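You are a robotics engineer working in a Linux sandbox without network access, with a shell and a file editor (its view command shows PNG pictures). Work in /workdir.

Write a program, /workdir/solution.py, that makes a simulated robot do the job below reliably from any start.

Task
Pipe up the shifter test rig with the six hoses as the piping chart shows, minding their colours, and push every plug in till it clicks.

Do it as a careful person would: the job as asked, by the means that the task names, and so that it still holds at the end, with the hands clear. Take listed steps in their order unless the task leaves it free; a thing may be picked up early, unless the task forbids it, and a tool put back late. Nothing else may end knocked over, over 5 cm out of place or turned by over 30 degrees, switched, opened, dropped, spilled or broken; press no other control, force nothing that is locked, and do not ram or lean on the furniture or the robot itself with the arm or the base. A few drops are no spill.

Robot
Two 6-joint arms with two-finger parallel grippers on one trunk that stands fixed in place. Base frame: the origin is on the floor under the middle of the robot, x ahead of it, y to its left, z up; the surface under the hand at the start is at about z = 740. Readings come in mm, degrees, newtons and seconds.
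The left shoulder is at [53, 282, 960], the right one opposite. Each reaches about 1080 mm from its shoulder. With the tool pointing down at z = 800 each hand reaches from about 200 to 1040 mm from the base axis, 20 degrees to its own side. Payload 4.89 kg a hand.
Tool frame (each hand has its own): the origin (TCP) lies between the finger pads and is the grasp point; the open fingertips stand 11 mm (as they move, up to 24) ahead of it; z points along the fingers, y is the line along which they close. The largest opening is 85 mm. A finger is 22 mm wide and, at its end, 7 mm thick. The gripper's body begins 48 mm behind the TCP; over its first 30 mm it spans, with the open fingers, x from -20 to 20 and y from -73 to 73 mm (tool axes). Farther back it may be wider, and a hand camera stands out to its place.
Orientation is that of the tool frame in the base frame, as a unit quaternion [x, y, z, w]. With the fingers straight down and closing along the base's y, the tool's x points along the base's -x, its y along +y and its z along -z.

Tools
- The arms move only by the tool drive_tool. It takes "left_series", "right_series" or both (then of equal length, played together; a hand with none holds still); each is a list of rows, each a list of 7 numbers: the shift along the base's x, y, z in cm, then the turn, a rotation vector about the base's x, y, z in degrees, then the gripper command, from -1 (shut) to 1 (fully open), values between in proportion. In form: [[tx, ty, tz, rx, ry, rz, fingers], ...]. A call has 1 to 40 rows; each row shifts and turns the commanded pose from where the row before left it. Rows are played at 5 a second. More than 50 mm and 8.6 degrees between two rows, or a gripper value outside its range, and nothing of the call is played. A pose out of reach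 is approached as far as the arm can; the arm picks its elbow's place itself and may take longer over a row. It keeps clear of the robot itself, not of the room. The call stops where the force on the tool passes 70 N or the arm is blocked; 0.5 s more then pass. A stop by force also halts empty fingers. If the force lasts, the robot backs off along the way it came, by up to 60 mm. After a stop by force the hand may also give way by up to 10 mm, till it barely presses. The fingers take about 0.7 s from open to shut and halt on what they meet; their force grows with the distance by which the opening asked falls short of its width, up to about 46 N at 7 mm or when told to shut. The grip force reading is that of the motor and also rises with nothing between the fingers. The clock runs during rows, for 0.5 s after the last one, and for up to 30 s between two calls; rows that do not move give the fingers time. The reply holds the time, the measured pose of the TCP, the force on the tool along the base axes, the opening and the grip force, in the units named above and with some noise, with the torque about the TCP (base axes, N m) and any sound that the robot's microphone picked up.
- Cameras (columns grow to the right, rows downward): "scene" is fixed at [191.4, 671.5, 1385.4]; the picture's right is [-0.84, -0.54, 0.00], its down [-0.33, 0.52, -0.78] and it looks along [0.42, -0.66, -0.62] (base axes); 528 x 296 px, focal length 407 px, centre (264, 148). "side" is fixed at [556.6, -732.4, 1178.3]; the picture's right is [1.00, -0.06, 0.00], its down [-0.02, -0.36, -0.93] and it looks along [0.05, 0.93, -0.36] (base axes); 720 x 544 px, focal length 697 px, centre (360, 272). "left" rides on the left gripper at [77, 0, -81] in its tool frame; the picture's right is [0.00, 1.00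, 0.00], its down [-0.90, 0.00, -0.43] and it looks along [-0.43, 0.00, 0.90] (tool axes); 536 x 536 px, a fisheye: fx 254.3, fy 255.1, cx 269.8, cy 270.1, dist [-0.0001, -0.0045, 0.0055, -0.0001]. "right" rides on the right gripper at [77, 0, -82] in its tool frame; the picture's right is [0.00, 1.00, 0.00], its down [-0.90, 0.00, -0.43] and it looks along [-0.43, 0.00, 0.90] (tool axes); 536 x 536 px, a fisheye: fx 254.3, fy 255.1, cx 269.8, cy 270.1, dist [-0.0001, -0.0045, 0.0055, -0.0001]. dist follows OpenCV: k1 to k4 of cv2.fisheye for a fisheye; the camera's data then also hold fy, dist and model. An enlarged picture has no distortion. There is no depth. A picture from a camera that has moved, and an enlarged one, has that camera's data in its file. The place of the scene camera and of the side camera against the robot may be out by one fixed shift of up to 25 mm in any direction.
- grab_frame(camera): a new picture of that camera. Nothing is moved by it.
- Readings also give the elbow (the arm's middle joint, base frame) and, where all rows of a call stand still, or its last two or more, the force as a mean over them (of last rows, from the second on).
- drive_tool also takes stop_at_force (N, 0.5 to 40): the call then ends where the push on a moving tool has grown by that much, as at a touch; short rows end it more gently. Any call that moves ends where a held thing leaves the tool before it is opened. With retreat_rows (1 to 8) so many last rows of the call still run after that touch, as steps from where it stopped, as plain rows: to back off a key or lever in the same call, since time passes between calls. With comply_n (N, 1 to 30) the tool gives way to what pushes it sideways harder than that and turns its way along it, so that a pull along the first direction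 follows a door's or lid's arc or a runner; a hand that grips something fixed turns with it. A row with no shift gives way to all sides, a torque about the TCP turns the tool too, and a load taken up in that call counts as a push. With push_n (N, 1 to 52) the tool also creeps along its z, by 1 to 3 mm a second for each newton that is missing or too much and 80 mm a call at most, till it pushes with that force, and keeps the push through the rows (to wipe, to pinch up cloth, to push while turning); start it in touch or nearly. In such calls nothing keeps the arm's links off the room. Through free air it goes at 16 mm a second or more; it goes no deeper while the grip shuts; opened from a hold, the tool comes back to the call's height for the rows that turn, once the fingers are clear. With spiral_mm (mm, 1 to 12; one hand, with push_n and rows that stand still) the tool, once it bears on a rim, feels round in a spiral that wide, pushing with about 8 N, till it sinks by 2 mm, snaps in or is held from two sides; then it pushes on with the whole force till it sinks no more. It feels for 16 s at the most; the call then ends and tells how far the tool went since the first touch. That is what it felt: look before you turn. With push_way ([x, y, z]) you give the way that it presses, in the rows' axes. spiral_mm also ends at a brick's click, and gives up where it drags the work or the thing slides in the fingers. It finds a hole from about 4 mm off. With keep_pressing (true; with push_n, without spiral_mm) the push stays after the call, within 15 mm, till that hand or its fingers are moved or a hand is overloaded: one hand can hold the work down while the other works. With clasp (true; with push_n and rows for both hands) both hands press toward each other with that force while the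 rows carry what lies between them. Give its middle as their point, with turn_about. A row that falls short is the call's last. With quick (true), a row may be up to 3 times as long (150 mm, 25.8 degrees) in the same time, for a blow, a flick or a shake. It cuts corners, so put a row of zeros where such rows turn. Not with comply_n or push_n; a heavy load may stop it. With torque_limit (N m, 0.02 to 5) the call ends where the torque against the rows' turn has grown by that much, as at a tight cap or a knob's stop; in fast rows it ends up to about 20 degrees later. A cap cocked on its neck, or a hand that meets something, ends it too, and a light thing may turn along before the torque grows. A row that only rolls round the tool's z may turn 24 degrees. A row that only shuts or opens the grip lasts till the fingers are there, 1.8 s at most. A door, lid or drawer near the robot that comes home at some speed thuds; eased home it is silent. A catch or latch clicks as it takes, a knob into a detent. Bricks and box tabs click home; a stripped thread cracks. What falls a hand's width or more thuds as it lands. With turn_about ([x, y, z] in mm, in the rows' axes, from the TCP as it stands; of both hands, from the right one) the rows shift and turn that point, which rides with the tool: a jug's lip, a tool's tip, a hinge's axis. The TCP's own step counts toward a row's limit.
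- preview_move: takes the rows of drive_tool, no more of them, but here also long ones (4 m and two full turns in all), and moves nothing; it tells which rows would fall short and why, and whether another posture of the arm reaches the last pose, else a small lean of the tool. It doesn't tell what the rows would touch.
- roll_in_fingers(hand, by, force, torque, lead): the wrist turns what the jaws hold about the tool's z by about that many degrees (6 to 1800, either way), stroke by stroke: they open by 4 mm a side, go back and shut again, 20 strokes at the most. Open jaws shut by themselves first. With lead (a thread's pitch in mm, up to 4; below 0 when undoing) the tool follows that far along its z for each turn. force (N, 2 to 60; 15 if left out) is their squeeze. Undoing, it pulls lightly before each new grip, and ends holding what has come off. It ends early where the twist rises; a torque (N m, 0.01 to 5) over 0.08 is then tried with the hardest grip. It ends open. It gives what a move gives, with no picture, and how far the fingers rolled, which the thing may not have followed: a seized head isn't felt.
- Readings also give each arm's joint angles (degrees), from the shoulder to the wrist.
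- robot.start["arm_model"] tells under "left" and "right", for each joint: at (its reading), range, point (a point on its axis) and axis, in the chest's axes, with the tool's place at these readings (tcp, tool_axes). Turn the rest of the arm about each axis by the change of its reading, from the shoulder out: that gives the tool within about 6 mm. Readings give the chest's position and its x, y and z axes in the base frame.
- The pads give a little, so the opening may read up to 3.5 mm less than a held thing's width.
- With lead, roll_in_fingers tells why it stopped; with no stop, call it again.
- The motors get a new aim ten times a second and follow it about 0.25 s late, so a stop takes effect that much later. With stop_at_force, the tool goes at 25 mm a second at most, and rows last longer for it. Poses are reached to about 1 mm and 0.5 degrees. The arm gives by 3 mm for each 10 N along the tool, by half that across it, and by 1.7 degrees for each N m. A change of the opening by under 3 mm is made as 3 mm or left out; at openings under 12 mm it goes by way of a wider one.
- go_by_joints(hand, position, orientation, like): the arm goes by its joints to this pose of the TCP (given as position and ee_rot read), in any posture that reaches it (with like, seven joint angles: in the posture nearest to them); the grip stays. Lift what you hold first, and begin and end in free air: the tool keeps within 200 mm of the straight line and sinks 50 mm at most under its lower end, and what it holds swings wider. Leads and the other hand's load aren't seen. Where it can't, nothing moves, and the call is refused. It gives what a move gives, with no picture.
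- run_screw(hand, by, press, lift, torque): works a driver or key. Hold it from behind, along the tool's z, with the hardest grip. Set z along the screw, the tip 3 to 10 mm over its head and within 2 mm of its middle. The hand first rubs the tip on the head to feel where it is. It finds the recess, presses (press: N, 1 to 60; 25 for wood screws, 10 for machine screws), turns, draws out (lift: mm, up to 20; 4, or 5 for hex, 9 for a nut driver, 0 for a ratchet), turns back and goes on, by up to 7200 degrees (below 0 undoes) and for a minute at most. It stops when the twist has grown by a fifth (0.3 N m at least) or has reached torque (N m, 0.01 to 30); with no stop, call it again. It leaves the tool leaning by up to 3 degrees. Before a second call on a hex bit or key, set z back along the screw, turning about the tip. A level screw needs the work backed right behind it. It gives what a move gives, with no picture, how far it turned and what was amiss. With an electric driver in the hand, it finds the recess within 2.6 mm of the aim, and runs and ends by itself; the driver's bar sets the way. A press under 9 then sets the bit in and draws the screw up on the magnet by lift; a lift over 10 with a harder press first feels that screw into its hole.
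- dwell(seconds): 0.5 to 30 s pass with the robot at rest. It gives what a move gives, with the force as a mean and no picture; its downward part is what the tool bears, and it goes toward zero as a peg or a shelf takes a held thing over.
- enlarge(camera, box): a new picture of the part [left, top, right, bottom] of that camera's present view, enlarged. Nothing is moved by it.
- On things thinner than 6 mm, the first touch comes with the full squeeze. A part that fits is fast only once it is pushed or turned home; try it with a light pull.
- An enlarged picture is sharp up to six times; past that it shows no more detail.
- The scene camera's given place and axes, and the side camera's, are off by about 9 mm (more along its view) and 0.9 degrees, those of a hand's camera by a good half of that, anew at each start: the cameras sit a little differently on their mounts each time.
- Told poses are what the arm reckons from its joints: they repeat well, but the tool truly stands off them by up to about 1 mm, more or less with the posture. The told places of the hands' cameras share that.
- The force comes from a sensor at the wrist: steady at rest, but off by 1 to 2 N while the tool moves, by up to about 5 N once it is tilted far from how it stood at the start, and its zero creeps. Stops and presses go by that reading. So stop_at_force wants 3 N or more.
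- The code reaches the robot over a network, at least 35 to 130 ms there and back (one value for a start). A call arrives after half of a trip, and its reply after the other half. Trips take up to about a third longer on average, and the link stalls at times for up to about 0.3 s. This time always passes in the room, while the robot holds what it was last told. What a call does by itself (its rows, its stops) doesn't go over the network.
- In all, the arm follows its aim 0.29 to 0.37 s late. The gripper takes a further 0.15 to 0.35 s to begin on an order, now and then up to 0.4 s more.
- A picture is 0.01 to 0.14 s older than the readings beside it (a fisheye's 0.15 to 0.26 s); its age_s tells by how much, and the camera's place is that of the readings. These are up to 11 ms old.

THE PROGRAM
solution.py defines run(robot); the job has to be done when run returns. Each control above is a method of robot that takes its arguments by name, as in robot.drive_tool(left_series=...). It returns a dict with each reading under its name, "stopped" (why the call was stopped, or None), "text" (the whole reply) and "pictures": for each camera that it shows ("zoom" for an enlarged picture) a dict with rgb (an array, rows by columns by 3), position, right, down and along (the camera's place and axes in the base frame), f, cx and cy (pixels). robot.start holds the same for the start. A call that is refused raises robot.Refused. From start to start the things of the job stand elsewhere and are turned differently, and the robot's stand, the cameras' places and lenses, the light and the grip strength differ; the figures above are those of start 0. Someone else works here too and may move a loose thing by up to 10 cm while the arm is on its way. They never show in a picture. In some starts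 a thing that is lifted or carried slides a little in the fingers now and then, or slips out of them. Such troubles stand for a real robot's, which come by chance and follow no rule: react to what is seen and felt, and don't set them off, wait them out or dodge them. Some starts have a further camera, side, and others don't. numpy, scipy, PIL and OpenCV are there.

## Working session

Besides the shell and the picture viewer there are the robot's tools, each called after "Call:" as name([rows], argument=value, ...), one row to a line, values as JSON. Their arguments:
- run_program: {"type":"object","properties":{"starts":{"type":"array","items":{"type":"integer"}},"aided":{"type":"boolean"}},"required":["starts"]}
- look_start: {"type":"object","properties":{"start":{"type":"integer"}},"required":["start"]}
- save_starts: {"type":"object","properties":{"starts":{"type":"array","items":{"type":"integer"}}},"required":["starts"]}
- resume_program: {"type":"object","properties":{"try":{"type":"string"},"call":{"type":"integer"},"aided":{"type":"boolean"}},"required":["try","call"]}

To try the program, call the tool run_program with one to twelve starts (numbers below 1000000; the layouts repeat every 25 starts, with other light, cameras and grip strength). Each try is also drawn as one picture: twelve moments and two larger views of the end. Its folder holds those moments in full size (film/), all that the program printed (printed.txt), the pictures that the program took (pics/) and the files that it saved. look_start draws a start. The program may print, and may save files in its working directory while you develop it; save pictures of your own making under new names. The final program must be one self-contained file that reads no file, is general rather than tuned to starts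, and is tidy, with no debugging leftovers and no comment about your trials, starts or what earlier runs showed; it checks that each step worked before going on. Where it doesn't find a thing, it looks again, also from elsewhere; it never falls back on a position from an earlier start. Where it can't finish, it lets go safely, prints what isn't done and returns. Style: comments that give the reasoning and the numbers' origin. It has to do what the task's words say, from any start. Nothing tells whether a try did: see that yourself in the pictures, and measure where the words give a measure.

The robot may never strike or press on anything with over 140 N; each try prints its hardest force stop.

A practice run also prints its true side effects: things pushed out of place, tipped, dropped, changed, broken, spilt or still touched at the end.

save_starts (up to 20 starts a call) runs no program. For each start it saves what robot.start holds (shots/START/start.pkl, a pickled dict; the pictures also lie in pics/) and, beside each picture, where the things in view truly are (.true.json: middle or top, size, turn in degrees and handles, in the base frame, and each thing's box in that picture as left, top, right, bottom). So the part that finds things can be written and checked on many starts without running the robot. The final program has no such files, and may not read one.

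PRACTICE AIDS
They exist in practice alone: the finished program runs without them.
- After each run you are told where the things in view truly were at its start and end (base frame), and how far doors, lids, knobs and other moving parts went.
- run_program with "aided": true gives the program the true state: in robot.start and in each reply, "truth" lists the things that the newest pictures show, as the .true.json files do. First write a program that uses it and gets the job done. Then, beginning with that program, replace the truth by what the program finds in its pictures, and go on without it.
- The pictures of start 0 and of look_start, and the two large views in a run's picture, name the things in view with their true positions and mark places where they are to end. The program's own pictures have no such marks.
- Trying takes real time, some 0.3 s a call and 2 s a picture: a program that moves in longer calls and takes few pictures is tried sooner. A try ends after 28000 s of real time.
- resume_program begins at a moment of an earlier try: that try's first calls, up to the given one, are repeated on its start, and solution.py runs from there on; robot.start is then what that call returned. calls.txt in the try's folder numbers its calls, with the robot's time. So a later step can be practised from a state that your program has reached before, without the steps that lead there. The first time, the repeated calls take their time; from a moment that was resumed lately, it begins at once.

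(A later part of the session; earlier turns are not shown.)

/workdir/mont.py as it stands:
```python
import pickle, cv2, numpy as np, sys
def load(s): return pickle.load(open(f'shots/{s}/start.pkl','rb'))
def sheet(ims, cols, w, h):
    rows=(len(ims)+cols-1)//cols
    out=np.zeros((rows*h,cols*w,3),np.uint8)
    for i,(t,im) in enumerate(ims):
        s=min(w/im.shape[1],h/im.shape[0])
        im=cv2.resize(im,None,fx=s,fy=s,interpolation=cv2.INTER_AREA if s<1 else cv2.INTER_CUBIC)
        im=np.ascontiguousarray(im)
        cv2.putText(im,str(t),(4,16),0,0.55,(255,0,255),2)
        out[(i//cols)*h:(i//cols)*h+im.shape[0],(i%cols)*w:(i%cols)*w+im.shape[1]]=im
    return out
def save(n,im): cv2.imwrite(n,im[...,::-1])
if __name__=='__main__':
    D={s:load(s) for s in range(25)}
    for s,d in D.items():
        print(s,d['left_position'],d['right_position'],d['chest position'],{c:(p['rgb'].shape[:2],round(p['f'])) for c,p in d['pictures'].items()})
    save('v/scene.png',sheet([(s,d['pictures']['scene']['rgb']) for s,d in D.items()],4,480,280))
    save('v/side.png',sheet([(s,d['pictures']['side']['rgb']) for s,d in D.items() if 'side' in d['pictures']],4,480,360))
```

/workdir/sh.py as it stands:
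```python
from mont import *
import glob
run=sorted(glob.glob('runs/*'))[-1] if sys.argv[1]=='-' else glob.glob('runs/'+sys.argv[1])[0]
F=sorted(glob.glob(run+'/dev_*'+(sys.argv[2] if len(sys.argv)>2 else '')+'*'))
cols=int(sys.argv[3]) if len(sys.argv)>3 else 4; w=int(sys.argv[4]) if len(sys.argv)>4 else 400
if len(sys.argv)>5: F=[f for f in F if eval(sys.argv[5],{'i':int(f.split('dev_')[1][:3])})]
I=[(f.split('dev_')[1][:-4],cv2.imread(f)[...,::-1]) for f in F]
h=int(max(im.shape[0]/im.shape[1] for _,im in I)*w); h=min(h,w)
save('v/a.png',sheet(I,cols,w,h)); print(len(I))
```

```bash
cd /workdir; sh lg.sh 016
```

```text
== runs/016_start10
rough0.6 cal0.2[7,6,5,4,5] cal0.0[7,5,6,4,5] | 76 Ty-1 p0.0 | 113 Tb1 p0.0 | 152 Tr1 p0.0 | 193 Tb-1 p0.0 | 234 Ty1 p0.0 | 270 Tr-1 p0.0 | 316 b21/2: (262,-1,-20) r-4.4,s1.0 e4.5 P29* S-0. | 371 b21/1: (92,206,60) r-4.3,s1.0 INHAND[0.7, -0.2, 1.1],0.5 e6.4 P23* S0.6 | 415 y66/2: (253,273,0) e6.3 P26* S1. | 469 y66/1: (179,260,90) e6.1 P28* S1.5 | 517 r146/2: (270,133,-10) e6.5 P26* S1.2 | 572 r146/1: (167,343,90) e6.3 P25* S1.4 | 623 b-21/2: (260,-142,10) r-4.4,s0.9 LOWERED(22.4 stopped in row 4 (right h) | 643 b-21/2: (260,-142,10) LOWERED(22.4 stopped in row 4 (right h) | 659 b-21/2: (260,-142,10) LOWERED(22.0 stopped in row 4 (right h) | 676 b-21/2: (260,-142,10) LOWERED(22.4 stopped in row 6 (right h) | 692 b-21/2: (260,-141,10) LOWERED(22.0 stopped in row 6 (right h) | 709 b-21/2: (260,-142,10) r-4.2,s1.0 LOWERED(22.4 stopped in row 6 (right h) | 726 b-21/2: (260,-142,10) LOWERED(22.0 stopped in row 6 (right h) | 743 b-21/2: (259,-141,10) LOWERED(21.6 stopped in row 6 (right h) | 760 b-21/2: (261,-142,10) r-5.0,s0.9 LOWERED(21.6 stopped in row 6 (right h) | 777 r-66/2: (264,-34,0) e6.1 P28* S1. | 831 r-66/1: (83,-256,-60) e5.9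 P27* S0.6 | 873 y-146/2: (256,-270,10) e6.0 P29* S0.9 | 924 y-146/1: (185,-334,-90) e6.1 P26* S0.6 S0.6 S1.2 S0.8 S0.3?0.1@-106 pic48seat S0.?0.0@-106 pic49seat S-0.1?0.0@-106 pic50seat S0.5 S0.?0.0@-21 pic51seat S0.?0.0@-21 pic52seat S0.?0.0@-21 pic53seat S0.4 S0.9 S0.7 S1.2 S1.2 S1.4 | 1006 b-21/2: (260,-142,10) e6.1 P24* S0.6 | 1059 b-21/1: (184,-206,-90) e5.9 P28* S0.6 S0.8 S1.1 S1. S0.8 S0.4 S0.9 S0.1 S0.8 S0.1 S1. S1.3 S1.6
1136 All twelve plugs are home.
== runs/016_start18
rough0.7 cal0.2[6,6,5,4,5] cal0.2[7,5,6,4,5] | 81 Ty-1 p0.0 | 119 Ty1 p0.0 | 160 Tr-1 p0.0 | 205 Tb1 p0.0 | 250 Tr1 p0.0 | 291 Tb-1 p0.0 | 328 b21/2: (266,38,0) e6.4 P25* S0.6 | 388 b21/1: (171,219,90) e6.3 P24* S0.9 | 440 y66/2: (270,279,-10)!c0.1,True FREE p0.0 | 467 y66/2: (291,298,10) e6.1 P26* S0.9 | 524 y66/1: (156,237,80) e3.8 P26* S0.8 | 570 r146/2: (270,157,-10) e6.4 P24* S1. | 627 r146/1: (75,330,60) e6.3 P28* S1. | 673 b-21/2: (268,-161,10) e6.1 P28* S0.8 | 732 b-21/1: (184,-192,-90) e6.1 P28* S0.7 | 783 r-66/2: (260,-46,0) e6.7 P25* S0.8 | 840 r-66/1: (49,-234,-50) e6.2 P25* S0.7 | 883 y-146/2: (262,-270,10) e6.3 P27* S1.1 | 936 y-146/1: (188,-336,-90) e6.4 P25* S1. S1. S0.8 S0.7 S0.6 S0.7 S1. S0.9 S1.2 S1.2 S1. S0.8 S1.
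1014 All twelve plugs are home.
== runs/016_start5
rough0.7 cal0.2[6,7,5,4,5] cal0.2[7,5,6,4,5] | 79 Ty1 p0.0 | 113 Tr-1 p0.0 | 157 Tb1 p0.0 DRAGGED(4.3 stopped in row 17 (left h) | 199 Tb-1 p0.0 | 234 Tr1 p0.0 | 271 Ty-1 p0.0 | 312 b21/2: (260,21,0) r-4.9,s1.0 e6.3 P25* S0.5 | 369 b21/1: (137,221,80) e6.0 P29* S1.1 | 417 y66/2: (267,267,-10) e6.6 P24* S1.2 | 474 y66/1: (168,255,90) INHAND[0.3, -0.8, 0.4],0.5 e6.4 P27* S1.3 | 524 r146/2: (260,137,-10) e6.7 P27* S1.1 | 580 r146/1: (94,328,60) e6.5 P25* S1.4 | 627 b-21/2: (259,-140,10) e6.1 P28* S0.3 | 686 b-21/1: (199,-211,-100) e6.1 P29* S0.7 | 736 r-66/2: (358,127,70) e6.2 P28* S0.9 | 796 r-66/1: (172,25,110) r-4.2,s1.0 e6.0 P28* S0.8 | 852 y-146/2: | 862 y-146/2: (265,-255,20) e6.0 P29* S0.5 | 922 y-146/1: (185,-333,-90) e6.2 P27* S1.3 S1.3 S0.8?0.6@-196 pic43seat S0.7 S0.6 S0.5 S0.6 S0.8 S0.8 S1.3 S0.9 S1.3 S1.3
999 All twelve plugs are home.
== runs/016_start7
rough0.7 cal0.0[7,6,5,4,5] cal0.2[6,5,6,4,5] | 79 Tb-1 p0.0 | 114 Ty-1 p0.0 | 146 Tr-1 p0.0 | 187 Tb1 p0.0 LOWERED(15.6 stopped in row 7 (left ha) | 229 Tr1 p0.0 | 269 Ty1 p0.0 | 303 b21/2: (271,19,-10) r-4.1,s1.0 e5.3 P24* S0.9 | 360 b21/1: (187,213,100) e6.4 P26* S0.9 | 411 y66/2: (240,285,0) e6.2 P27* S1. | 469 y66/1: (170,265,90) e6.3 P27* S0.8 | 519 r146/2: (258,189,10) e6.3 P28* S0.9 | 571 r146/1: (166,342,90) e6.4 P27* S1. | 622 b-21/2: (336,-213,20) r-7.5,s1.0 e5.9 P36 P47 P51* S0.4 | 689 b-21/1: (207,-265,-90)!c0.1,True FREE p0.3 | 720 b-21/1: (37,-100,-10)!c0.1,True FREE p0.6 | 735 b-21/1: (37,-100,-10)!c0.1,True FREE p0.4 LOWERED(16.0 stopped in row 6 (right h) | 749 b-21/1: (37,-100,-10)!c0.1,True FREE p0.5 LOWERED(15.6 stopped in row 6 (right h) | 760 b-21/1: (38,-100,-10)!c0.1,True FREE p0.6 LOWERED(15.6 stopped in row 7 (right h) | 774 b-21/1: (38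,-100,-10)!c0.1,True FREE p0.5 LOWERED(15.6 stopped in row 6 (right h) | 789 b-21/1: (38,-100,-10)!c0.1,True FREE p0.6 LOWERED(16.0 stopped in row 7 (right h) | 803 b-21/1: (38,-100,-10)!c0.1,True FREE p0.6 | 828 r-66/2: | 837 Ty-1 p0.1 | 892 r-66/2: (263,-58,-10) INHAND[0.1, -2.3, -0.3],0.9 e6.3 P27* S0.9 | 951 r-66/1: (83,-254,-60) e4.4 P30* S0.7 | 996 y-146/2: (262,-274,10) e6.3 P24* S0.9 | 1051 y-146/1: (181,-342,-90) e6.3 P27* S0.9 S0.9 S0.7 S0.8 S0.2?0.1@-106 pic52seat S0.?0.0@-106 pic53seat S-2.?0.0@-106 pic54seat S0.6 S0.7 S0.9 S0.6 S0.7 S1. S0.7 S0.8 | 1133 b-21/1: (85,-165,-40)!c0.1,True FREE p0.1 | 1162 b-21/1: (32,-117,-10) r-5.7,s1.0 e6.2 P25* S0.4 S1. S0.6 S0.9 S-0. S0.8 S0.4 S1. S0.9 S0.7 S0.6 S0.8 S0.7
1230 All twelve plugs are home.
== runs/016_start8
rough0.7 cal0.2[7,6,5,4,5] cal0.1[7,6,6,4,5] | 78 Tr-1 p0.0 | 123 Tb1 | 136 Tb1 | 152 Tb1 p0.0 LOWERED(15.7 stopped in row 7 (left ha) | 196 Tr1 p0.0 | 240 Ty-1 p0.0 LOWERED(15.7 stopped in row 7 (right h) | 275 Ty1 p0.0 LOWERED(15.9 stopped in row 7 (left ha) | 315 Tb-1 p0.0 | 354 b21/2: (256,50,0) r-4.7,s1.0 e6.6 P21* S0.7 | 412 b21/1: (87,204,60) r-5.1,s1.0 e6.5 P27* S0.6 | 458 y66/2: (247,304,10) e5.9 P26* S0.9 | 515 y66/1: (165,258,90) e6.1 P27* S0.7 | 564 r146/2: (266,125,-20) e5.8 P28* S0.5 | 617 r146/1: (114,337,70) e5.9 P27* S0.8 | 665 b-21/2: (260,-143,10) LOWERED(21.6 stopped in row 6 (right h) | 685 b-21/2: (258,-143,10) LOWERED(21.6 stopped in row 6 (right h) | 702 b-21/2: (259,-143,10) LOWERED(22.4 stopped in row 6 (right h) | 719 b-21/2: (258,-143,10) LOWERED(22.4 stopped in row 6 (right h) | 734 b-21/2: (258,-143,10) LOWERED(22.4 stopped in row 6 (right h) | 751 b-21/2: (258,-143,10) LOWERED(21.9 stopped in row 6 (right h) | 768 b-21/2: (258,-143,10) LOWERED(22.4 stopped in row 6 (right h) |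 784 b-21/2: (258,-143,10) LOWERED(22.4 stopped in row 6 (right h) | 801 b-21/2: (258,-143,10) LOWERED(22.4 stopped in row 6 (right h) | 818 r-66/2: (265,-31,0) e6.4 P25* S1.2 | 873 r-66/1: (59,-248,-50) e6.2 P27* S0.9 | 916 y-146/2: (260,-269,10) e6.1 P24* S0.7 | 971 y-146/1: (178,-333,-90) e6.5 P27* S0.8 S0.8 S0.9 S1.1 S0.4?0.2@-106 pic53seat S0.?0.0@-106 pic54seat S0.?0.0@-106 pic55seat S0.8 S-0.5?0.1@-21 pic56seat S0.?0.0@-21 pic57seat S0.?0.0@-21 pic58seat S0.9 S0.9 S0.6 S0.7 S0.8 S1.2 | 1053 b-21/2: (258,-143,10) e5.1 P26* S1. | 1108 b-21/1: (184,-210,-90) e6.6 P24* S0.8 S0.9 S0.9 S1. S0.7 S1. S1. S1.1 S1.1 S0.7 S0.7 S0.8 S1.
1186 All twelve plugs are home.
== runs/016_start9
rough0.6 cal0.1[6,7,5,4,5] cal0.2[7,7,6,4,5] | 78 Ty1 p0.0 | 109 Tb-1 p0.0 LOWERED(15.9 stopped in row 7 (right h) | 154 Ty-1 p0.0 | 190 Tr-1 p0.0 | 231 Tr1 p0.0 | 270 Tb1 p0.0 | 313 b21/2: (265,33,0) e6.2 P25* S0.9 | 373 b21/1: (147,221,80) e6.3 P26* S0.9 | 421 y66/2: (253,261,-10) e5.9 P26* S1.1 | 476 y66/1: (174,266,90) e6.2 P26* S0.6 | 523 r146/2: (258,148,-10) e6.0 P29* S1. | 579 r146/1: (171,340,90) e6.4 P26* S0.6 | 631 b-21/2: (275,-137,10) LOWERED(21.5 stopped in row 4 (right h) | 651 b-21/2: (275,-137,10) r-5.0,s1.0 LOWERED(21.5 stopped in row 6 (right h) | 667 b-21/2: (275,-137,10) LOWERED(22.6 stopped in row 6 (right h) | 684 b-21/2: (275,-137,10) LOWERED(21.5 stopped in row 7 (right h) | 702 b-21/2: (275,-137,10) LOWERED(22.6 stopped in row 6 (right h) | 719 b-21/2: (276,-137,10) LOWERED(21.5 stopped in row 6 (right h) | 737 b-21/2: (275,-137,10) LOWERED(22.6 stopped in row 6 (right h) | 751 b-21/2: (275,-137,10) LOWERED(22.6 stopped in row 6 (right h) | 768 b-21/2: (275,-137,10) LOWERED(22.6 stopped in row 6 (right h) | 786 r-66/2: (275,-26,0) e5.8 P27* S0.7 | 840 r-66/1: (121,-272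,-80) e6.1 P26* S0.4 | 887 y-146/2: (253,-265,10)!c0.1,True FREE p0.0 | 913 y-146/2: (287,-271,10) e5.8 P29* S0.6 | 970 y-146/1: (199,-337,-100) e5.7 P31* S0.4 S0.3 S0.6 S0.7 S-0.5?0.1@-106 pic48seat S0.?0.0@-106 pic49seat S-0.2?0.0@-106 pic50seat S0.7 S0.3?0.1@-21 pic51seat S0.?0.0@-21 pic52seat S0.?0.0@-21 pic53seat S0.4 S0.8 S0.8 S0.7 S0.3 S0.9 | 1056 b-21/2: (275,-137,10) e6.0 P26* S0.9 | 1114 b-21/1: (192,-215,-100) e6.7 P25* S0.8 S0.6 S0.5 S0.4 S1.3 S0.7 S1. S0.9 S0.7 S0.9 S0.5 S0.2 S0.5
1191 All twelve plugs are home.
```

```bash
cd /workdir; awk '$1>=665 && $1<=735' runs/016_start8/log.txt | cut -c1-230; echo; awk '$1>=1053 && $1<=1085' runs/016_start8/log.txt | cut -c1-230; grep -n -i 'force\|stopp' runs/016_start8/calls.txt | grep -v stop_at_force | head; sed -n 1,5p runs/016_start8/calls.txt | cut -c1-300; awk '$1>=120 && $1<=200' runs/016_start8/log.txt | cut -c1-230
```

```text
 665   seat red 196 [ 0.8 -0.4 -0.   0.8 -0. ] 1.0
 665 connect red 146 196 empty []
 665 checkpoint {21: 'blue', 106: 'blue', 66: 'yellow', 256: 'yellow', 146: 'red', 196: 'red'}
 665 connect blue -21 -106 empty [-21, -106]
 671   pic 36 map
 671   hoses [('r', None, 76), ('y', None, 76), ('b', None, 77)]
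 671   can take blue [ 260.2 -143.4] 10.0 0.0 True
 679   plug [ 446.5 -151.2    6.2] 10.0 rise -2.5 share 0.9
 684   lowered [ 446.5 -150.9  769.7] aim-err [0. 0. 0.] F [ 0.6 -0.3  0.2] gap 21.6 stopped in row 6 (right hand): the force on the tool changed by as much as was asked; the  
 685 connect blue -21 -106 empty [-21, -106]
 688   pic 37 map
 688   hoses [('r', None, 77), ('y', None, 76), ('b', None, 76)]
 688   can take blue [ 258.2 -143.4] 10.0 0.0 True
 696   plug [ 446.3 -151.     7. ] 10.1 rise -3.5 share 0.9
 701   lowered [ 446.4 -150.5  770.1] aim-err [0. 0. 0.] F [ 0.6 -0.4  0.2] gap 21.6 stopped in row 6 (right hand): the force on the tool changed by as much as was asked; the  
 702 connect blue -21 -106 empty [-21, -106]
 705   pic 38 map
 705   hoses [('r', None, 76), ('y', None, 76), ('b', None, 76)]
 705   can take blue [ 259.2 -143.4] 10.0 0.0 True
 714   plug [ 446.6 -151.     5.6] 10.0 rise -2.3 share 1.0
 718   lowered [ 446.5 -151.   769.6] aim-err [0. 0. 0.] F [ 0.3 -0.2 -0.2] gap 22.4 stopped in row 6 (right hand): the force on the tool changed by as much as was asked; the  
 719 connect blue -21 -106 empty [-21, -106]
 722   pic 39 map
 722   hoses [('r', None, 77), ('y', None, 76), ('b', None, 76)]
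 722   can take blue [ 258.2 -143.4] 10.0 0.0 True
 728   plug [ 446.4 -151.2    6.9] 10.1 rise -3.6 share 0.9
 732   lowered [ 446.8 -151.1  769.6] aim-err [0. 0. 0.] F [ 0.4 -0.1  0.1] gap 22.4 stopped in row 6 (right hand): the force on the tool changed by as much as was asked; the  
 734 connect blue -21 -106 empty [-21, -106]

1053   seat yellow 256 [ 1.2 -0.3 -0.   0.4 -0. ] 1.0
1053 checkpoint {21: 'blue', 106: 'blue', 66: 'yellow', 256: 'yellow', 146: 'red', 196: 'red', -66: 'red', -196: 'red', -146: 'yellow', -256: 'yellow'}
1053 connect blue 21 106 empty []
1053 checkpoint {21: 'blue', 106: 'blue', 66: 'yellow', 256: 'yellow', 146: 'red', 196: 'red', -66: 'red', -196: 'red', -146: 'yellow', -256: 'yellow'}
1053 connect yellow 66 256 empty []
1053 checkpoint {21: 'blue', 106: 'blue', 66: 'yellow', 256: 'yellow', 146: 'red', 196: 'red', -66: 'red', -196: 'red', -146: 'yellow', -256: 'yellow'}
1053 connect red 146 196 empty []
1053 checkpoint {21: 'blue', 106: 'blue', 66: 'yellow', 256: 'yellow', 146: 'red', 196: 'red', -66: 'red', -196: 'red', -146: 'yellow', -256: 'yellow'}
1053 connect blue -21 -106 empty [-21, -106]
1059   pic 59 map
1059   hoses [('b', None, 76)]
1059   can take blue [ 258.2 -143.4] 10.0 0.0 True
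1067   plug [ 446.9 -151.1    6.2] 10.0 rise -2.3 share 0.9
1072   lowered [ 446.6 -151.2  766.3] aim-err [ 0.7  0.1 -0.5] F [ 0.  -0.4  0.3] gap 21.9  
1074   shut [ 446.6 -151.   765.2] aim-err [ 0.7 -0.1  0.6] F [ 0.1 -0.3  0.5] gap 14.3  
1 2.4 s drive_tool
2 4.7 s drive_tool
3 6.6 s drive_tool
4 9.6 s drive_tool
5 10.7 s drive_tool
 123   pic 5 map
 123   hoses [('r', None, 80), ('r', None, 76), ('y', None, 79), ('b', None, -77)]
 123 tow blue 1
 126   pic 6 map
 126   hoses [('r', None, 80), ('r', None, -19), ('y', None, 79), ('b', None, -1)]
 129   pic 7 map
 129   hoses [('r', None, 80), ('r', None, 76), ('y', None, 79), ('b', None, -36), ('b', None, -77)]
 136   pic 8 map
 136   hoses [('r', None, 77), ('y', None, 77), ('b', None, 79), ('b', None, -34)]
 136 tow blue 1
 143   pic 9 map
 143   hoses [('r', None, 80), ('r', None, -17), ('y', None, -77), ('b', None, -1)]
 146   pic 10 map
 146   hoses [('r', None, 75), ('r', None, 79), ('y', None, 78), ('b', None, -36), ('b', None, -77)]
 152   pic 11 map
 152   hoses [('r', None, 77), ('r', None, -62), ('y', None, 77), ('b', None, 80), ('b', None, -37)]
 152 tow blue 1
 159   pic 12 map
 159   hoses [('r', None, 80), ('r', None, -18), ('y', None, -77), ('b', None, -77)]
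 159   pinch blue at 29 wanted [np.int64(29), np.int64(47)] of 77 cost 0.0 yaw -42.3
 170   lowered [504.7 102.4 764.2] aim-err [0. 0. 0.] F [0.8 0.4 1.2] gap 15.7 stopped in row 7 (left hand): the force on the tool changed by as much as was asked; the c 
 171   shut [504.7 102.4 764.2] aim-err [0. 0. 0.] F [0.9 0.4 0.7] gap 4.3  
 183   dragged [324.3  47.6 766.7] aim-err [ 0.5 -0.3 -0.1] F [1.1 0.2 0.4] gap 4.1  
 189   pic 13 map
 189   hoses [('r', None, 75), ('r', None, 79), ('y', None, 79), ('b', None, 75)]
 196   pic 14 map
 196   hoses [('r', None, 77), ('r', None, -49), ('y', None, 77), ('b', None, 76), ('b', None, 79)]
 196 tow red 1
```

```bash
cd /workdir; python3 sh.py 016_start8 map 4 400 'i in (5,6,7,8,9,30,31,32,33,34,59,60)'
```

```text
9
```

View /workdir/v/a.png

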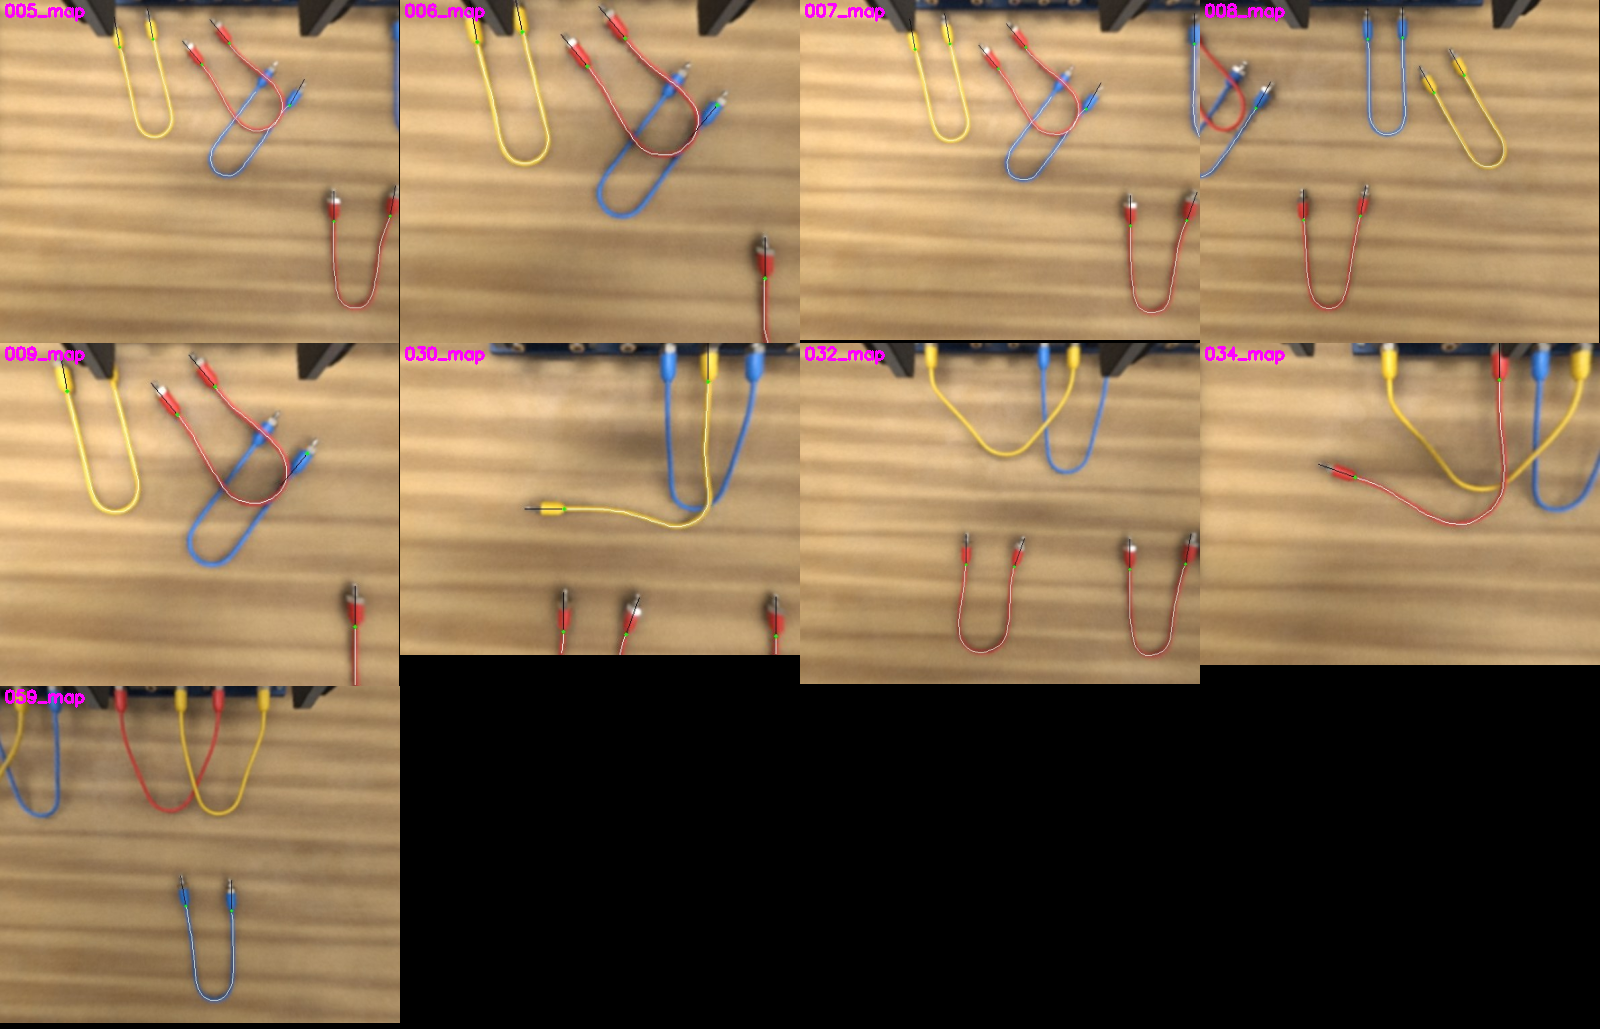

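```bash
cd /workdir; ls runs/016_start8 | grep -v dev_ | head -30; grep -v 'drive_tool$\|enlarge$\|grab_frame$' runs/016_start8/calls.txt | head; grep -h 'lowered' runs/016_start*/log.txt | grep stopped | cut -c1-100 | awk '{print}' | head -60
```

```text
calls.txt
film
film.png
log.txt
pics
printed.txt
solution.py
state_1053.pkl
state_1158.pkl
state_354.pkl
state_458.pkl
state_564.pkl
state_665.pkl
state_818.pkl
state_916.pkl
 641   lowered [ 445.1 -147.8  775.3] aim-err [0. 0. 0.] F [-0.4 -0.8  0.6] gap 22.4 stopped in row 
 658   lowered [ 445.1 -147.8  774.8] aim-err [0. 0. 0.] F [-0.4 -0.7  0.3] gap 22.4 stopped in row 
 674   lowered [ 445.8 -147.9  774.1] aim-err [0. 0. 0.] F [ 0.1 -0.8  0.2] gap 22.0 stopped in row 
 691   lowered [ 445.6 -147.2  770.3] aim-err [0. 0. 0.] F [-0.4 -1.3  0.3] gap 22.4 stopped in row 
 708   lowered [ 445.6 -148.1  769.5] aim-err [0. 0. 0.] F [-0.3 -0.1  0.2] gap 22.0 stopped in row 
 725   lowered [ 445.3 -147.8  769.8] aim-err [0. 0. 0.] F [-0.5 -0.5  0.5] gap 22.4 stopped in row 
 742   lowered [ 444.7 -147.5  769.5] aim-err [0. 0. 0.] F [-0.7 -1.3  0.3] gap 22.0 stopped in row 
 758   lowered [ 445.1 -148.6  768.5] aim-err [0. 0. 0.] F [-0.6 -1.3  0.3] gap 21.6 stopped in row 
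 775   lowered [ 445.2 -147.7  769.2] aim-err [0. 0. 0.] F [-0.5 -1.2  0.3] gap 21.6 stopped in row 
 203   lowered [466.6  34.6 764.6] aim-err [0. 0. 0.] F [0.  0.3 0.5] gap 15.6 stopped in row 7 (lef
 748   lowered [631.  -41.3 768.1] aim-err [0. 0. 0.] F [-1.2  0.   0.7] gap 16.0 stopped in row 6 (
 759   lowered [633.2 -42.4 767.1] aim-err [0. 0. 0.] F [ 0.  -0.1  1.1] gap 15.6 stopped in row 6 (
 773   lowered [629.3 -41.8 768.2] aim-err [0. 0. 0.] F [-1.3  0.1  5.6] gap 15.6 stopped in row 7 (
 788   lowered [630.6 -41.7 768.3] aim-err [0. 0. 0.] F [-0.4 -0.1  1.1] gap 15.6 stopped in row 6 (
 802   lowered [630.7 -42.6 768.2] aim-err [0. 0. 0.] F [-1.3  0.   4.6] gap 16.0 stopped in row 7 (
 170   lowered [504.7 102.4 764.2] aim-err [0. 0. 0.] F [0.8 0.4 1.2] gap 15.7 stopped in row 7 (lef
 256   lowered [ 514.8 -289.8  764.2] aim-err [0. 0. 0.] F [-0.  -0.   1.2] gap 15.7 stopped in row 
 292   lowered [570.2 259.9 764.5] aim-err [0. 0. 0.] F [0.4 0.3 2. ] gap 15.9 stopped in row 7 (lef
 684   lowered [ 446.5 -150.9  769.7] aim-err [0. 0. 0.] F [ 0.6 -0.3  0.2] gap 21.6 stopped in row 
 701   lowered [ 446.4 -150.5  770.1] aim-err [0. 0. 0.] F [ 0.6 -0.4  0.2] gap 21.6 stopped in row 
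 718   lowered [ 446.5 -151.   769.6] aim-err [0. 0. 0.] F [ 0.3 -0.2 -0.2] gap 22.4 stopped in row 
 732   lowered [ 446.8 -151.1  769.6] aim-err [0. 0. 0.] F [ 0.4 -0.1  0.1] gap 22.4 stopped in row 
 749   lowered [ 446.9 -151.4  768.9] aim-err [0. 0. 0.] F [ 0.8 -0.6  0.3] gap 22.4 stopped in row 
 767   lowered [ 446.6 -151.4  769.1] aim-err [0. 0. 0.] F [ 0.6 -0.3 -0.4] gap 21.9 stopped in row 
 782   lowered [ 446.6 -151.   769.7] aim-err [0. 0. 0.] F [ 0.5 -0.3  0.1] gap 22.4 stopped in row 
 800   lowered [ 447.5 -150.4  769.8] aim-err [0. 0. 0.] F [ 0.4 -0.3 -0.2] gap 22.4 stopped in row 
 817   lowered [ 447.5 -150.4  769.8] aim-err [0. 0. 0.] F [ 0.3 -0.4 -0.4] gap 22.4 stopped in row 
 127   lowered [ 474.3 -102.9  764. ] aim-err [0. 0. 0.] F [-0.2  0.1  1.3] gap 15.9 stopped in row 
 650   lowered [ 429.5 -146.4  774.1] aim-err [0. 0. 0.] F [-0.1  0.1  0.1] gap 21.5 stopped in row 
 666   lowered [ 428.1 -146.8  769.3] aim-err [0. 0. 0.] F [-0.2 -0.5  1.4] gap 21.5 stopped in row 
 683   lowered [ 428.8 -147.   769.6] aim-err [0. 0. 0.] F [-0.5 -0.4  0.8] gap 22.6 stopped in row 
 701   lowered [ 428.9 -147.4  768.5] aim-err [0. 0. 0.] F [-2.8 -1.9  7.3] gap 21.5 stopped in row 
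 718   lowered [ 428.6 -146.8  769.7] aim-err [0. 0. 0.] F [-1.2 -0.1  0.7] gap 22.6 stopped in row 
 735   lowered [ 428.8 -146.6  769.4] aim-err [0. 0. 0.] F [-0.4 -0.2  1. ] gap 21.5 stopped in row 
 750   lowered [ 429.1 -147.   769. ] aim-err [0. 0. 0.] F [-0.3 -0.3  0.9] gap 22.6 stopped in row 
 767   lowered [ 429.4 -146.4  769.4] aim-err [0. 0. 0.] F [-0.8 -0.1  1.2] gap 22.6 stopped in row 
 784   lowered [ 429.9 -146.8  769. ] aim-err [0. 0. 0.] F [-0.6  0.4  0.5] gap 22.6 stopped in row 
```

```bash
cd /workdir; ls runs/016_start8/pics | wc -l; grep -n '^3[0-4][0-9] ' runs/016_start8/calls.txt | awk '$2>664 && $2<690'; ls runs/016_start8/pics | sed -n 1,5p
```

```text
304
307:307 665.4 s drive_tool
308:308 665.5 s enlarge
309:309 668.1 s drive_tool
310:310 671.0 s drive_tool
311:311 671.1 s grab_frame
312:312 674.6 s drive_tool
313:313 674.7 s enlarge
314:314 676.9 s drive_tool
315:315 678.4 s drive_tool
316:316 679.9 s drive_tool
317:317 680.0 s enlarge
318:318 682.5 s drive_tool
319:319 684.4 s drive_tool
320:320 685.6 s drive_tool
321:321 688.1 s drive_tool
322:322 688.2 s grab_frame
000_left.json
000_left.png
000_right.json
000_right.png
000_scene.json
```

```bash
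cd /workdir; python3 - <<'E'
from mont import *
import glob
F=sorted(glob.glob('runs/016_start8/pics/*.png'))
print([f.split('/')[-1] for f in F[70:90]])
I=[('36',cv2.imread('runs/016_start8/dev_036_map.jpg')[...,::-1])]
E
```

```text
['367_right.png', '369_zoom.png', '373_zoom.png', '379_right.png', '381_zoom.png', '385_zoom.png', '390_right.png', '392_zoom.png', '394_zoom.png', '400_right.png', '402_zoom.png', '406_zoom.png', '411_right.png', '413_zoom.png', '417_zoom.png', '422_right.png', '424_zoom.png', '428_zoom.png', '433_right.png', '435_zoom.png']
```

```bash
cd /workdir; python3 - <<'E'
from mont import *
import glob
F=sorted(glob.glob('runs/016_start8/pics/*.png'))
print([f.split('/')[-1] for f in F[56:70]])
I=[('36',cv2.imread('runs/016_start8/dev_036_map.jpg')[...,::-1])]
for f in F:
    n=int(f.split('/')[-1][:3])
    if 310<=n<=318: I.append((n,cv2.imread(f)[...,::-1]))
save('v/a.png',sheet(I,4,400,400))
E
```

```text
['300_zoom.png', '302_left.png', '304_zoom.png', '306_zoom.png', '315_zoom.png', '325_zoom.png', '327_left.png', '329_zoom.png', '334_zoom.png', '342_zoom.png', '353_zoom.png', '356_right.png', '358_zoom.png', '362_zoom.png']
```

View /workdir/v/a.png

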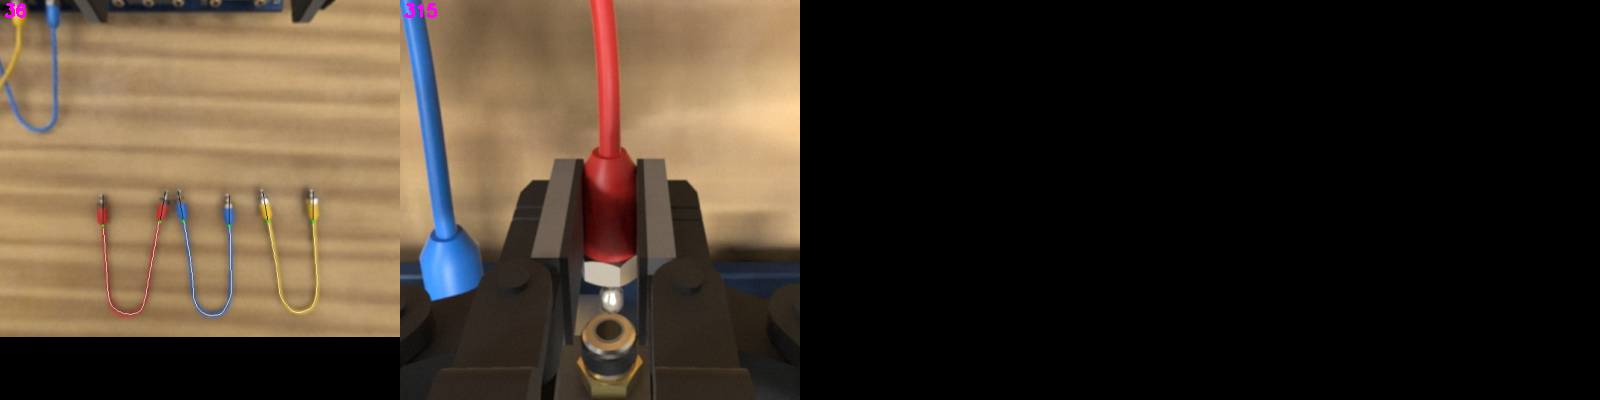

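```bash
cd /workdir; grep -h 'stopped' runs/016_start8/log.txt | grep -v 'changed by as much' | cut -c1-200; grep -h 'probe\|push' runs/016_start8/log.txt | cut -c1-140 | head -30; awk '$1>=622 && $1<=760' runs/016_start7/log.txt | cut -c1-170; python3 sh.py 016_start7 map 4 400 'i>=30 and i<=46'
```

```text
 403   probe 0 0 depth 6.6 [708.4  17.7 801.1] aim-err [2.2 0.1 2. ] F [-3.9 -0.9 -3.3] gap 14.3  
 406   push depth 13.7 [715.7  17.6 801.2] aim-err [8.3 0.2 1.9] F [-21.6   1.5   1. ] gap 14.3  snap
 449   probe 0 0 depth 6.5 [708.  103.1 800.7] aim-err [2.4 0.  2.4] F [-8.2 -0.5 -1.5] gap 14.3  
 452   push depth 12.9 [714.7 103.  801.4] aim-err [7.9 0.1 1.7] F [-27.1   1.2   2.1] gap 14.3  snap
 506   probe 0 0 depth 5.9 [710.   62.3 803.6] aim-err [3.  0.9 0.6] F [-8.4 -2.5  0.2] gap 14.3  
 509   push depth 12.6 [716.9  62.4 803.8] aim-err [8.9 0.8 0.4] F [-26.   -0.4   4.8] gap 14.3  snap
 555   probe 0 0 depth 6.1 [710.5 252.6 804. ] aim-err [2.7 0.3 0.7] F [-8.4 -0.  -0.3] gap 14.3  
 558   push depth 12.5 [717.2 252.4 804.5] aim-err [8.6 0.5 0.2] F [-27.8   2.9   3.4] gap 14.3  snap
 607   probe 0 0 depth 5.8 [710.3 142.7 802.4] aim-err [3.1 0.1 1.7] F [-9.2 -0.5 -1.4] gap 14.0  
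 610   push depth 12.4 [717.2 142.7 802.9] aim-err [8.8 0.1 1.2] F [-28.4   0.9   3.8] gap 14.0  snap
 656   probe 0 0 depth 5.9 [710.7 192.4 803. ] aim-err [2.9 0.7 0.9] F [-9.2 -3.2 -2.2] gap 14.3  
 659   push depth 12.6 [717.6 192.4 803.2] aim-err [8.6 0.7 0.7] F [-27.7  -2.4   3.1] gap 14.3  snap
 864   probe 0 0 depth 6.4 [708.9 -68.7 803.9] aim-err [ 2.5 -0.2  0.1] F [-7.4 -0.3  2. ] gap 14.3  
 867   push depth 12.7 [715.5 -68.8 804.1] aim-err [ 8.5 -0.  -0.1] F [-25.1  -1.4   4.5] gap 14.3  snap
 907   probe 0 0 depth 6.2 [ 708.4 -198.6  803.7] aim-err [ 2.7 -0.1  0.6] F [-6.6 -1.4 -0.7] gap 14.3  
 910   push depth 12.9 [ 715.4 -198.7  803.8] aim-err [ 8.8 -0.   0.5] F [-27.2  -1.9   5.3] gap 14.3  snap
 962   probe 0 0 depth 6.1 [ 707.7 -149.3  803.9] aim-err [ 2.7  0.6 -0.2] F [-7.3 -1.7  1.2] gap 14.3  
 965   push depth 13.0 [ 714.8 -149.   804. ] aim-err [ 8.4  0.3 -0.3] F [-24.7  -4.5   5.3] gap 14.3  snap
1010   probe 0 0 depth 6.5 [ 710.1 -259.2  804.4] aim-err [2.4 0.2 0.2] F [-9.4  0.1  2.2] gap 14.3  
1013   push depth 13.2 [ 717.1 -258.7  804.6] aim-err [ 7.3 -0.3 -0. ] F [-27.4  -1.8   5.5] gap 14.3  snap
1099   probe 0 0 depth 5.1 [706.6 -23.6 802. ] aim-err [ 3.7 -0.4  1.1] F [-12.6   0.2  -0.2] gap 14.0  
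1102   push depth 13.5 [715.2 -23.4 802.3] aim-err [ 7.5 -0.6  0.8] F [-26.1  -3.2   4.8] gap 14.0  snap
1149   probe 0 0 depth 6.6 [ 710.5 -108.8  802.2] aim-err [ 2.1 -0.   1.5] F [-6.8 -1.9 -2.4] gap 14.0  
1152   push depth 13.3 [ 717.4 -108.8  802.5] aim-err [7.8 0.  1.2] F [-24.5  -4.1   3.1] gap 14.0  snap
 622   seat red 196 [ 1.  -0.2 -0.   0.5 -0. ] 1.0
 622 connect red 146 196 empty []
 622 checkpoint {21: 'blue', 106: 'blue', 66: 'yellow', 256: 'yellow', 146: 'red', 196: 'red'}
 622 connect blue -21 -106 empty [-21, -106]
 627   pic 29 map
 627   hoses [('r', None, 77), ('y', None, 77), ('b', None, 73)]
 627   can take blue [ 336.  -213.6] 20.0 0.0 True
 636   plug [ 371.5 -177.7    7.6] 21.4 rise -7.5 share 1.0
 641   lowered [ 373.1 -177.7  767.5] aim-err [-0.9  0.3 -1.3] F [-0.8  0.2 -0.1] gap 22.2  
 643   shut [ 373.1 -177.7  767.6] aim-err [-0.9  0.3 -1.4] F [-0.8  0.2  0. ] gap 14.4  
 663   carried [687.6  24.7 828.6] aim-err [-0.7 -0.2 -0.6] F [-0.9  0.  -1.1] gap 14.4  
 668   in hand [ 0.  -1.3  0.1 -0.3  1.4] tip [ 0.  -1.4  0.9] 0.9
 668   pic 30 hand
 675   probe 0 0 depth 5.9 [707.6  25.7 802.8] aim-err [2.8 0.1 2.1] F [-9.7 -1.9 -3.3] gap 14.4  
 678   push depth 8.8 [710.9  25.9 803.2] aim-err [11.9 -0.1  1.7] F [-36.4  -7.    3.3] gap 14.4  
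 680   push depth 9.1 [711.4  25.9 803.3] aim-err [16.4 -0.1  1.6] F [-47.   -7.8   5.4] gap 14.4  
 682   push depth 12.9 [715.4  25.7 803.8] aim-err [17.4  0.1  1.1] F [-51.4  -9.6   5.5] gap 14.4  snap
 684   eased [714.8  25.4 803.6] aim-err [ 2.7 -2.6  3.1] F [-6.   6.8 -4.9] gap 14.4  
 689   seat blue -21 [ 0.4 -0.1 -0.   0.4 -0. ] 1.0
 689 connect blue -21 -106 empty [-106]
 691   pic 31 map
 691   hoses [('r', None, -10), ('r', None, -9), ('y', None, 81), ('b', -21, 82)]
 691   can take blue [ 207.3 -265.8] -90.0 0.1 True
 691 free blue
 691   pinch blue at 77 wanted [75] of 82 cost 0.3 yaw -93.0
 704   lowered [ 528.5 -157.1  764.3] aim-err [-0.9 -0.2  0.1] F [-0.5 -0.   0.3] gap 16.0  
 706   shut [ 528.4 -157.   764.5] aim-err [-0.8 -0.3 -0.1] F [-0.6  0.2  0.7] gap 4.3  
 718   dragged [639.1 -44.8 766.3] aim-err [-0.5 -0.8  0.1] F [-1.2  0.6 -0.5] gap 4.3  
 720 connect blue -21 -106 empty [-106]
 722   pic 32 map
 722   hoses [('r', None, -6), ('r', None, -5), ('y', None, 78), ('b', -21, 80)]
 722   can take blue [  37.6 -100.2] -10.0 0.1 True
 722 free blue
 722   pinch blue at 75 wanted [73] of 80 cost 0.6 yaw -11.5
 734   lowered [634.1 -42.4 766.7] aim-err [-0.4  0.3 -2.3] F [-1.4 -0.1  3.2] gap 16.4  
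 735 connect blue -21 -106 empty [-106]
 737   pic 33 map
 737   hoses [('r', None, -11), ('r', None, -10), ('y', None, 79), ('b', -21, 81)]
 737   can take blue [  37.6 -100.2] -10.0 0.1 True
 737 free blue
 737   pinch blue at 75 wanted [74] of 81 cost 0.4 yaw -9.0
 748   lowered [631.  -41.3 768.1] aim-err [0. 0. 0.] F [-1.2  0.   0.7] gap 16.0 stopped in row 6 (right hand): the force on the tool changed by as much as was asked; th
 749 connect blue -21 -106 empty [-106]
 751   pic 34 map
 751   hoses [('r', None, -7), ('r', None, -7), ('y', None, 79), ('b', -21, 80)]
 751   can take blue [  37.6 -100.2] -10.0 0.1 True
 751 free blue
 751   pinch blue at 75 wanted [73] of 80 cost 0.5 yaw -12.0
 759   lowered [633.2 -42.4 767.1] aim-err [0. 0. 0.] F [ 0.  -0.1  1.1] gap 15.6 stopped in row 6 (right hand): the force on the tool changed by as much as was asked; th
 760 connect blue -21 -106 empty [-106]
15
```

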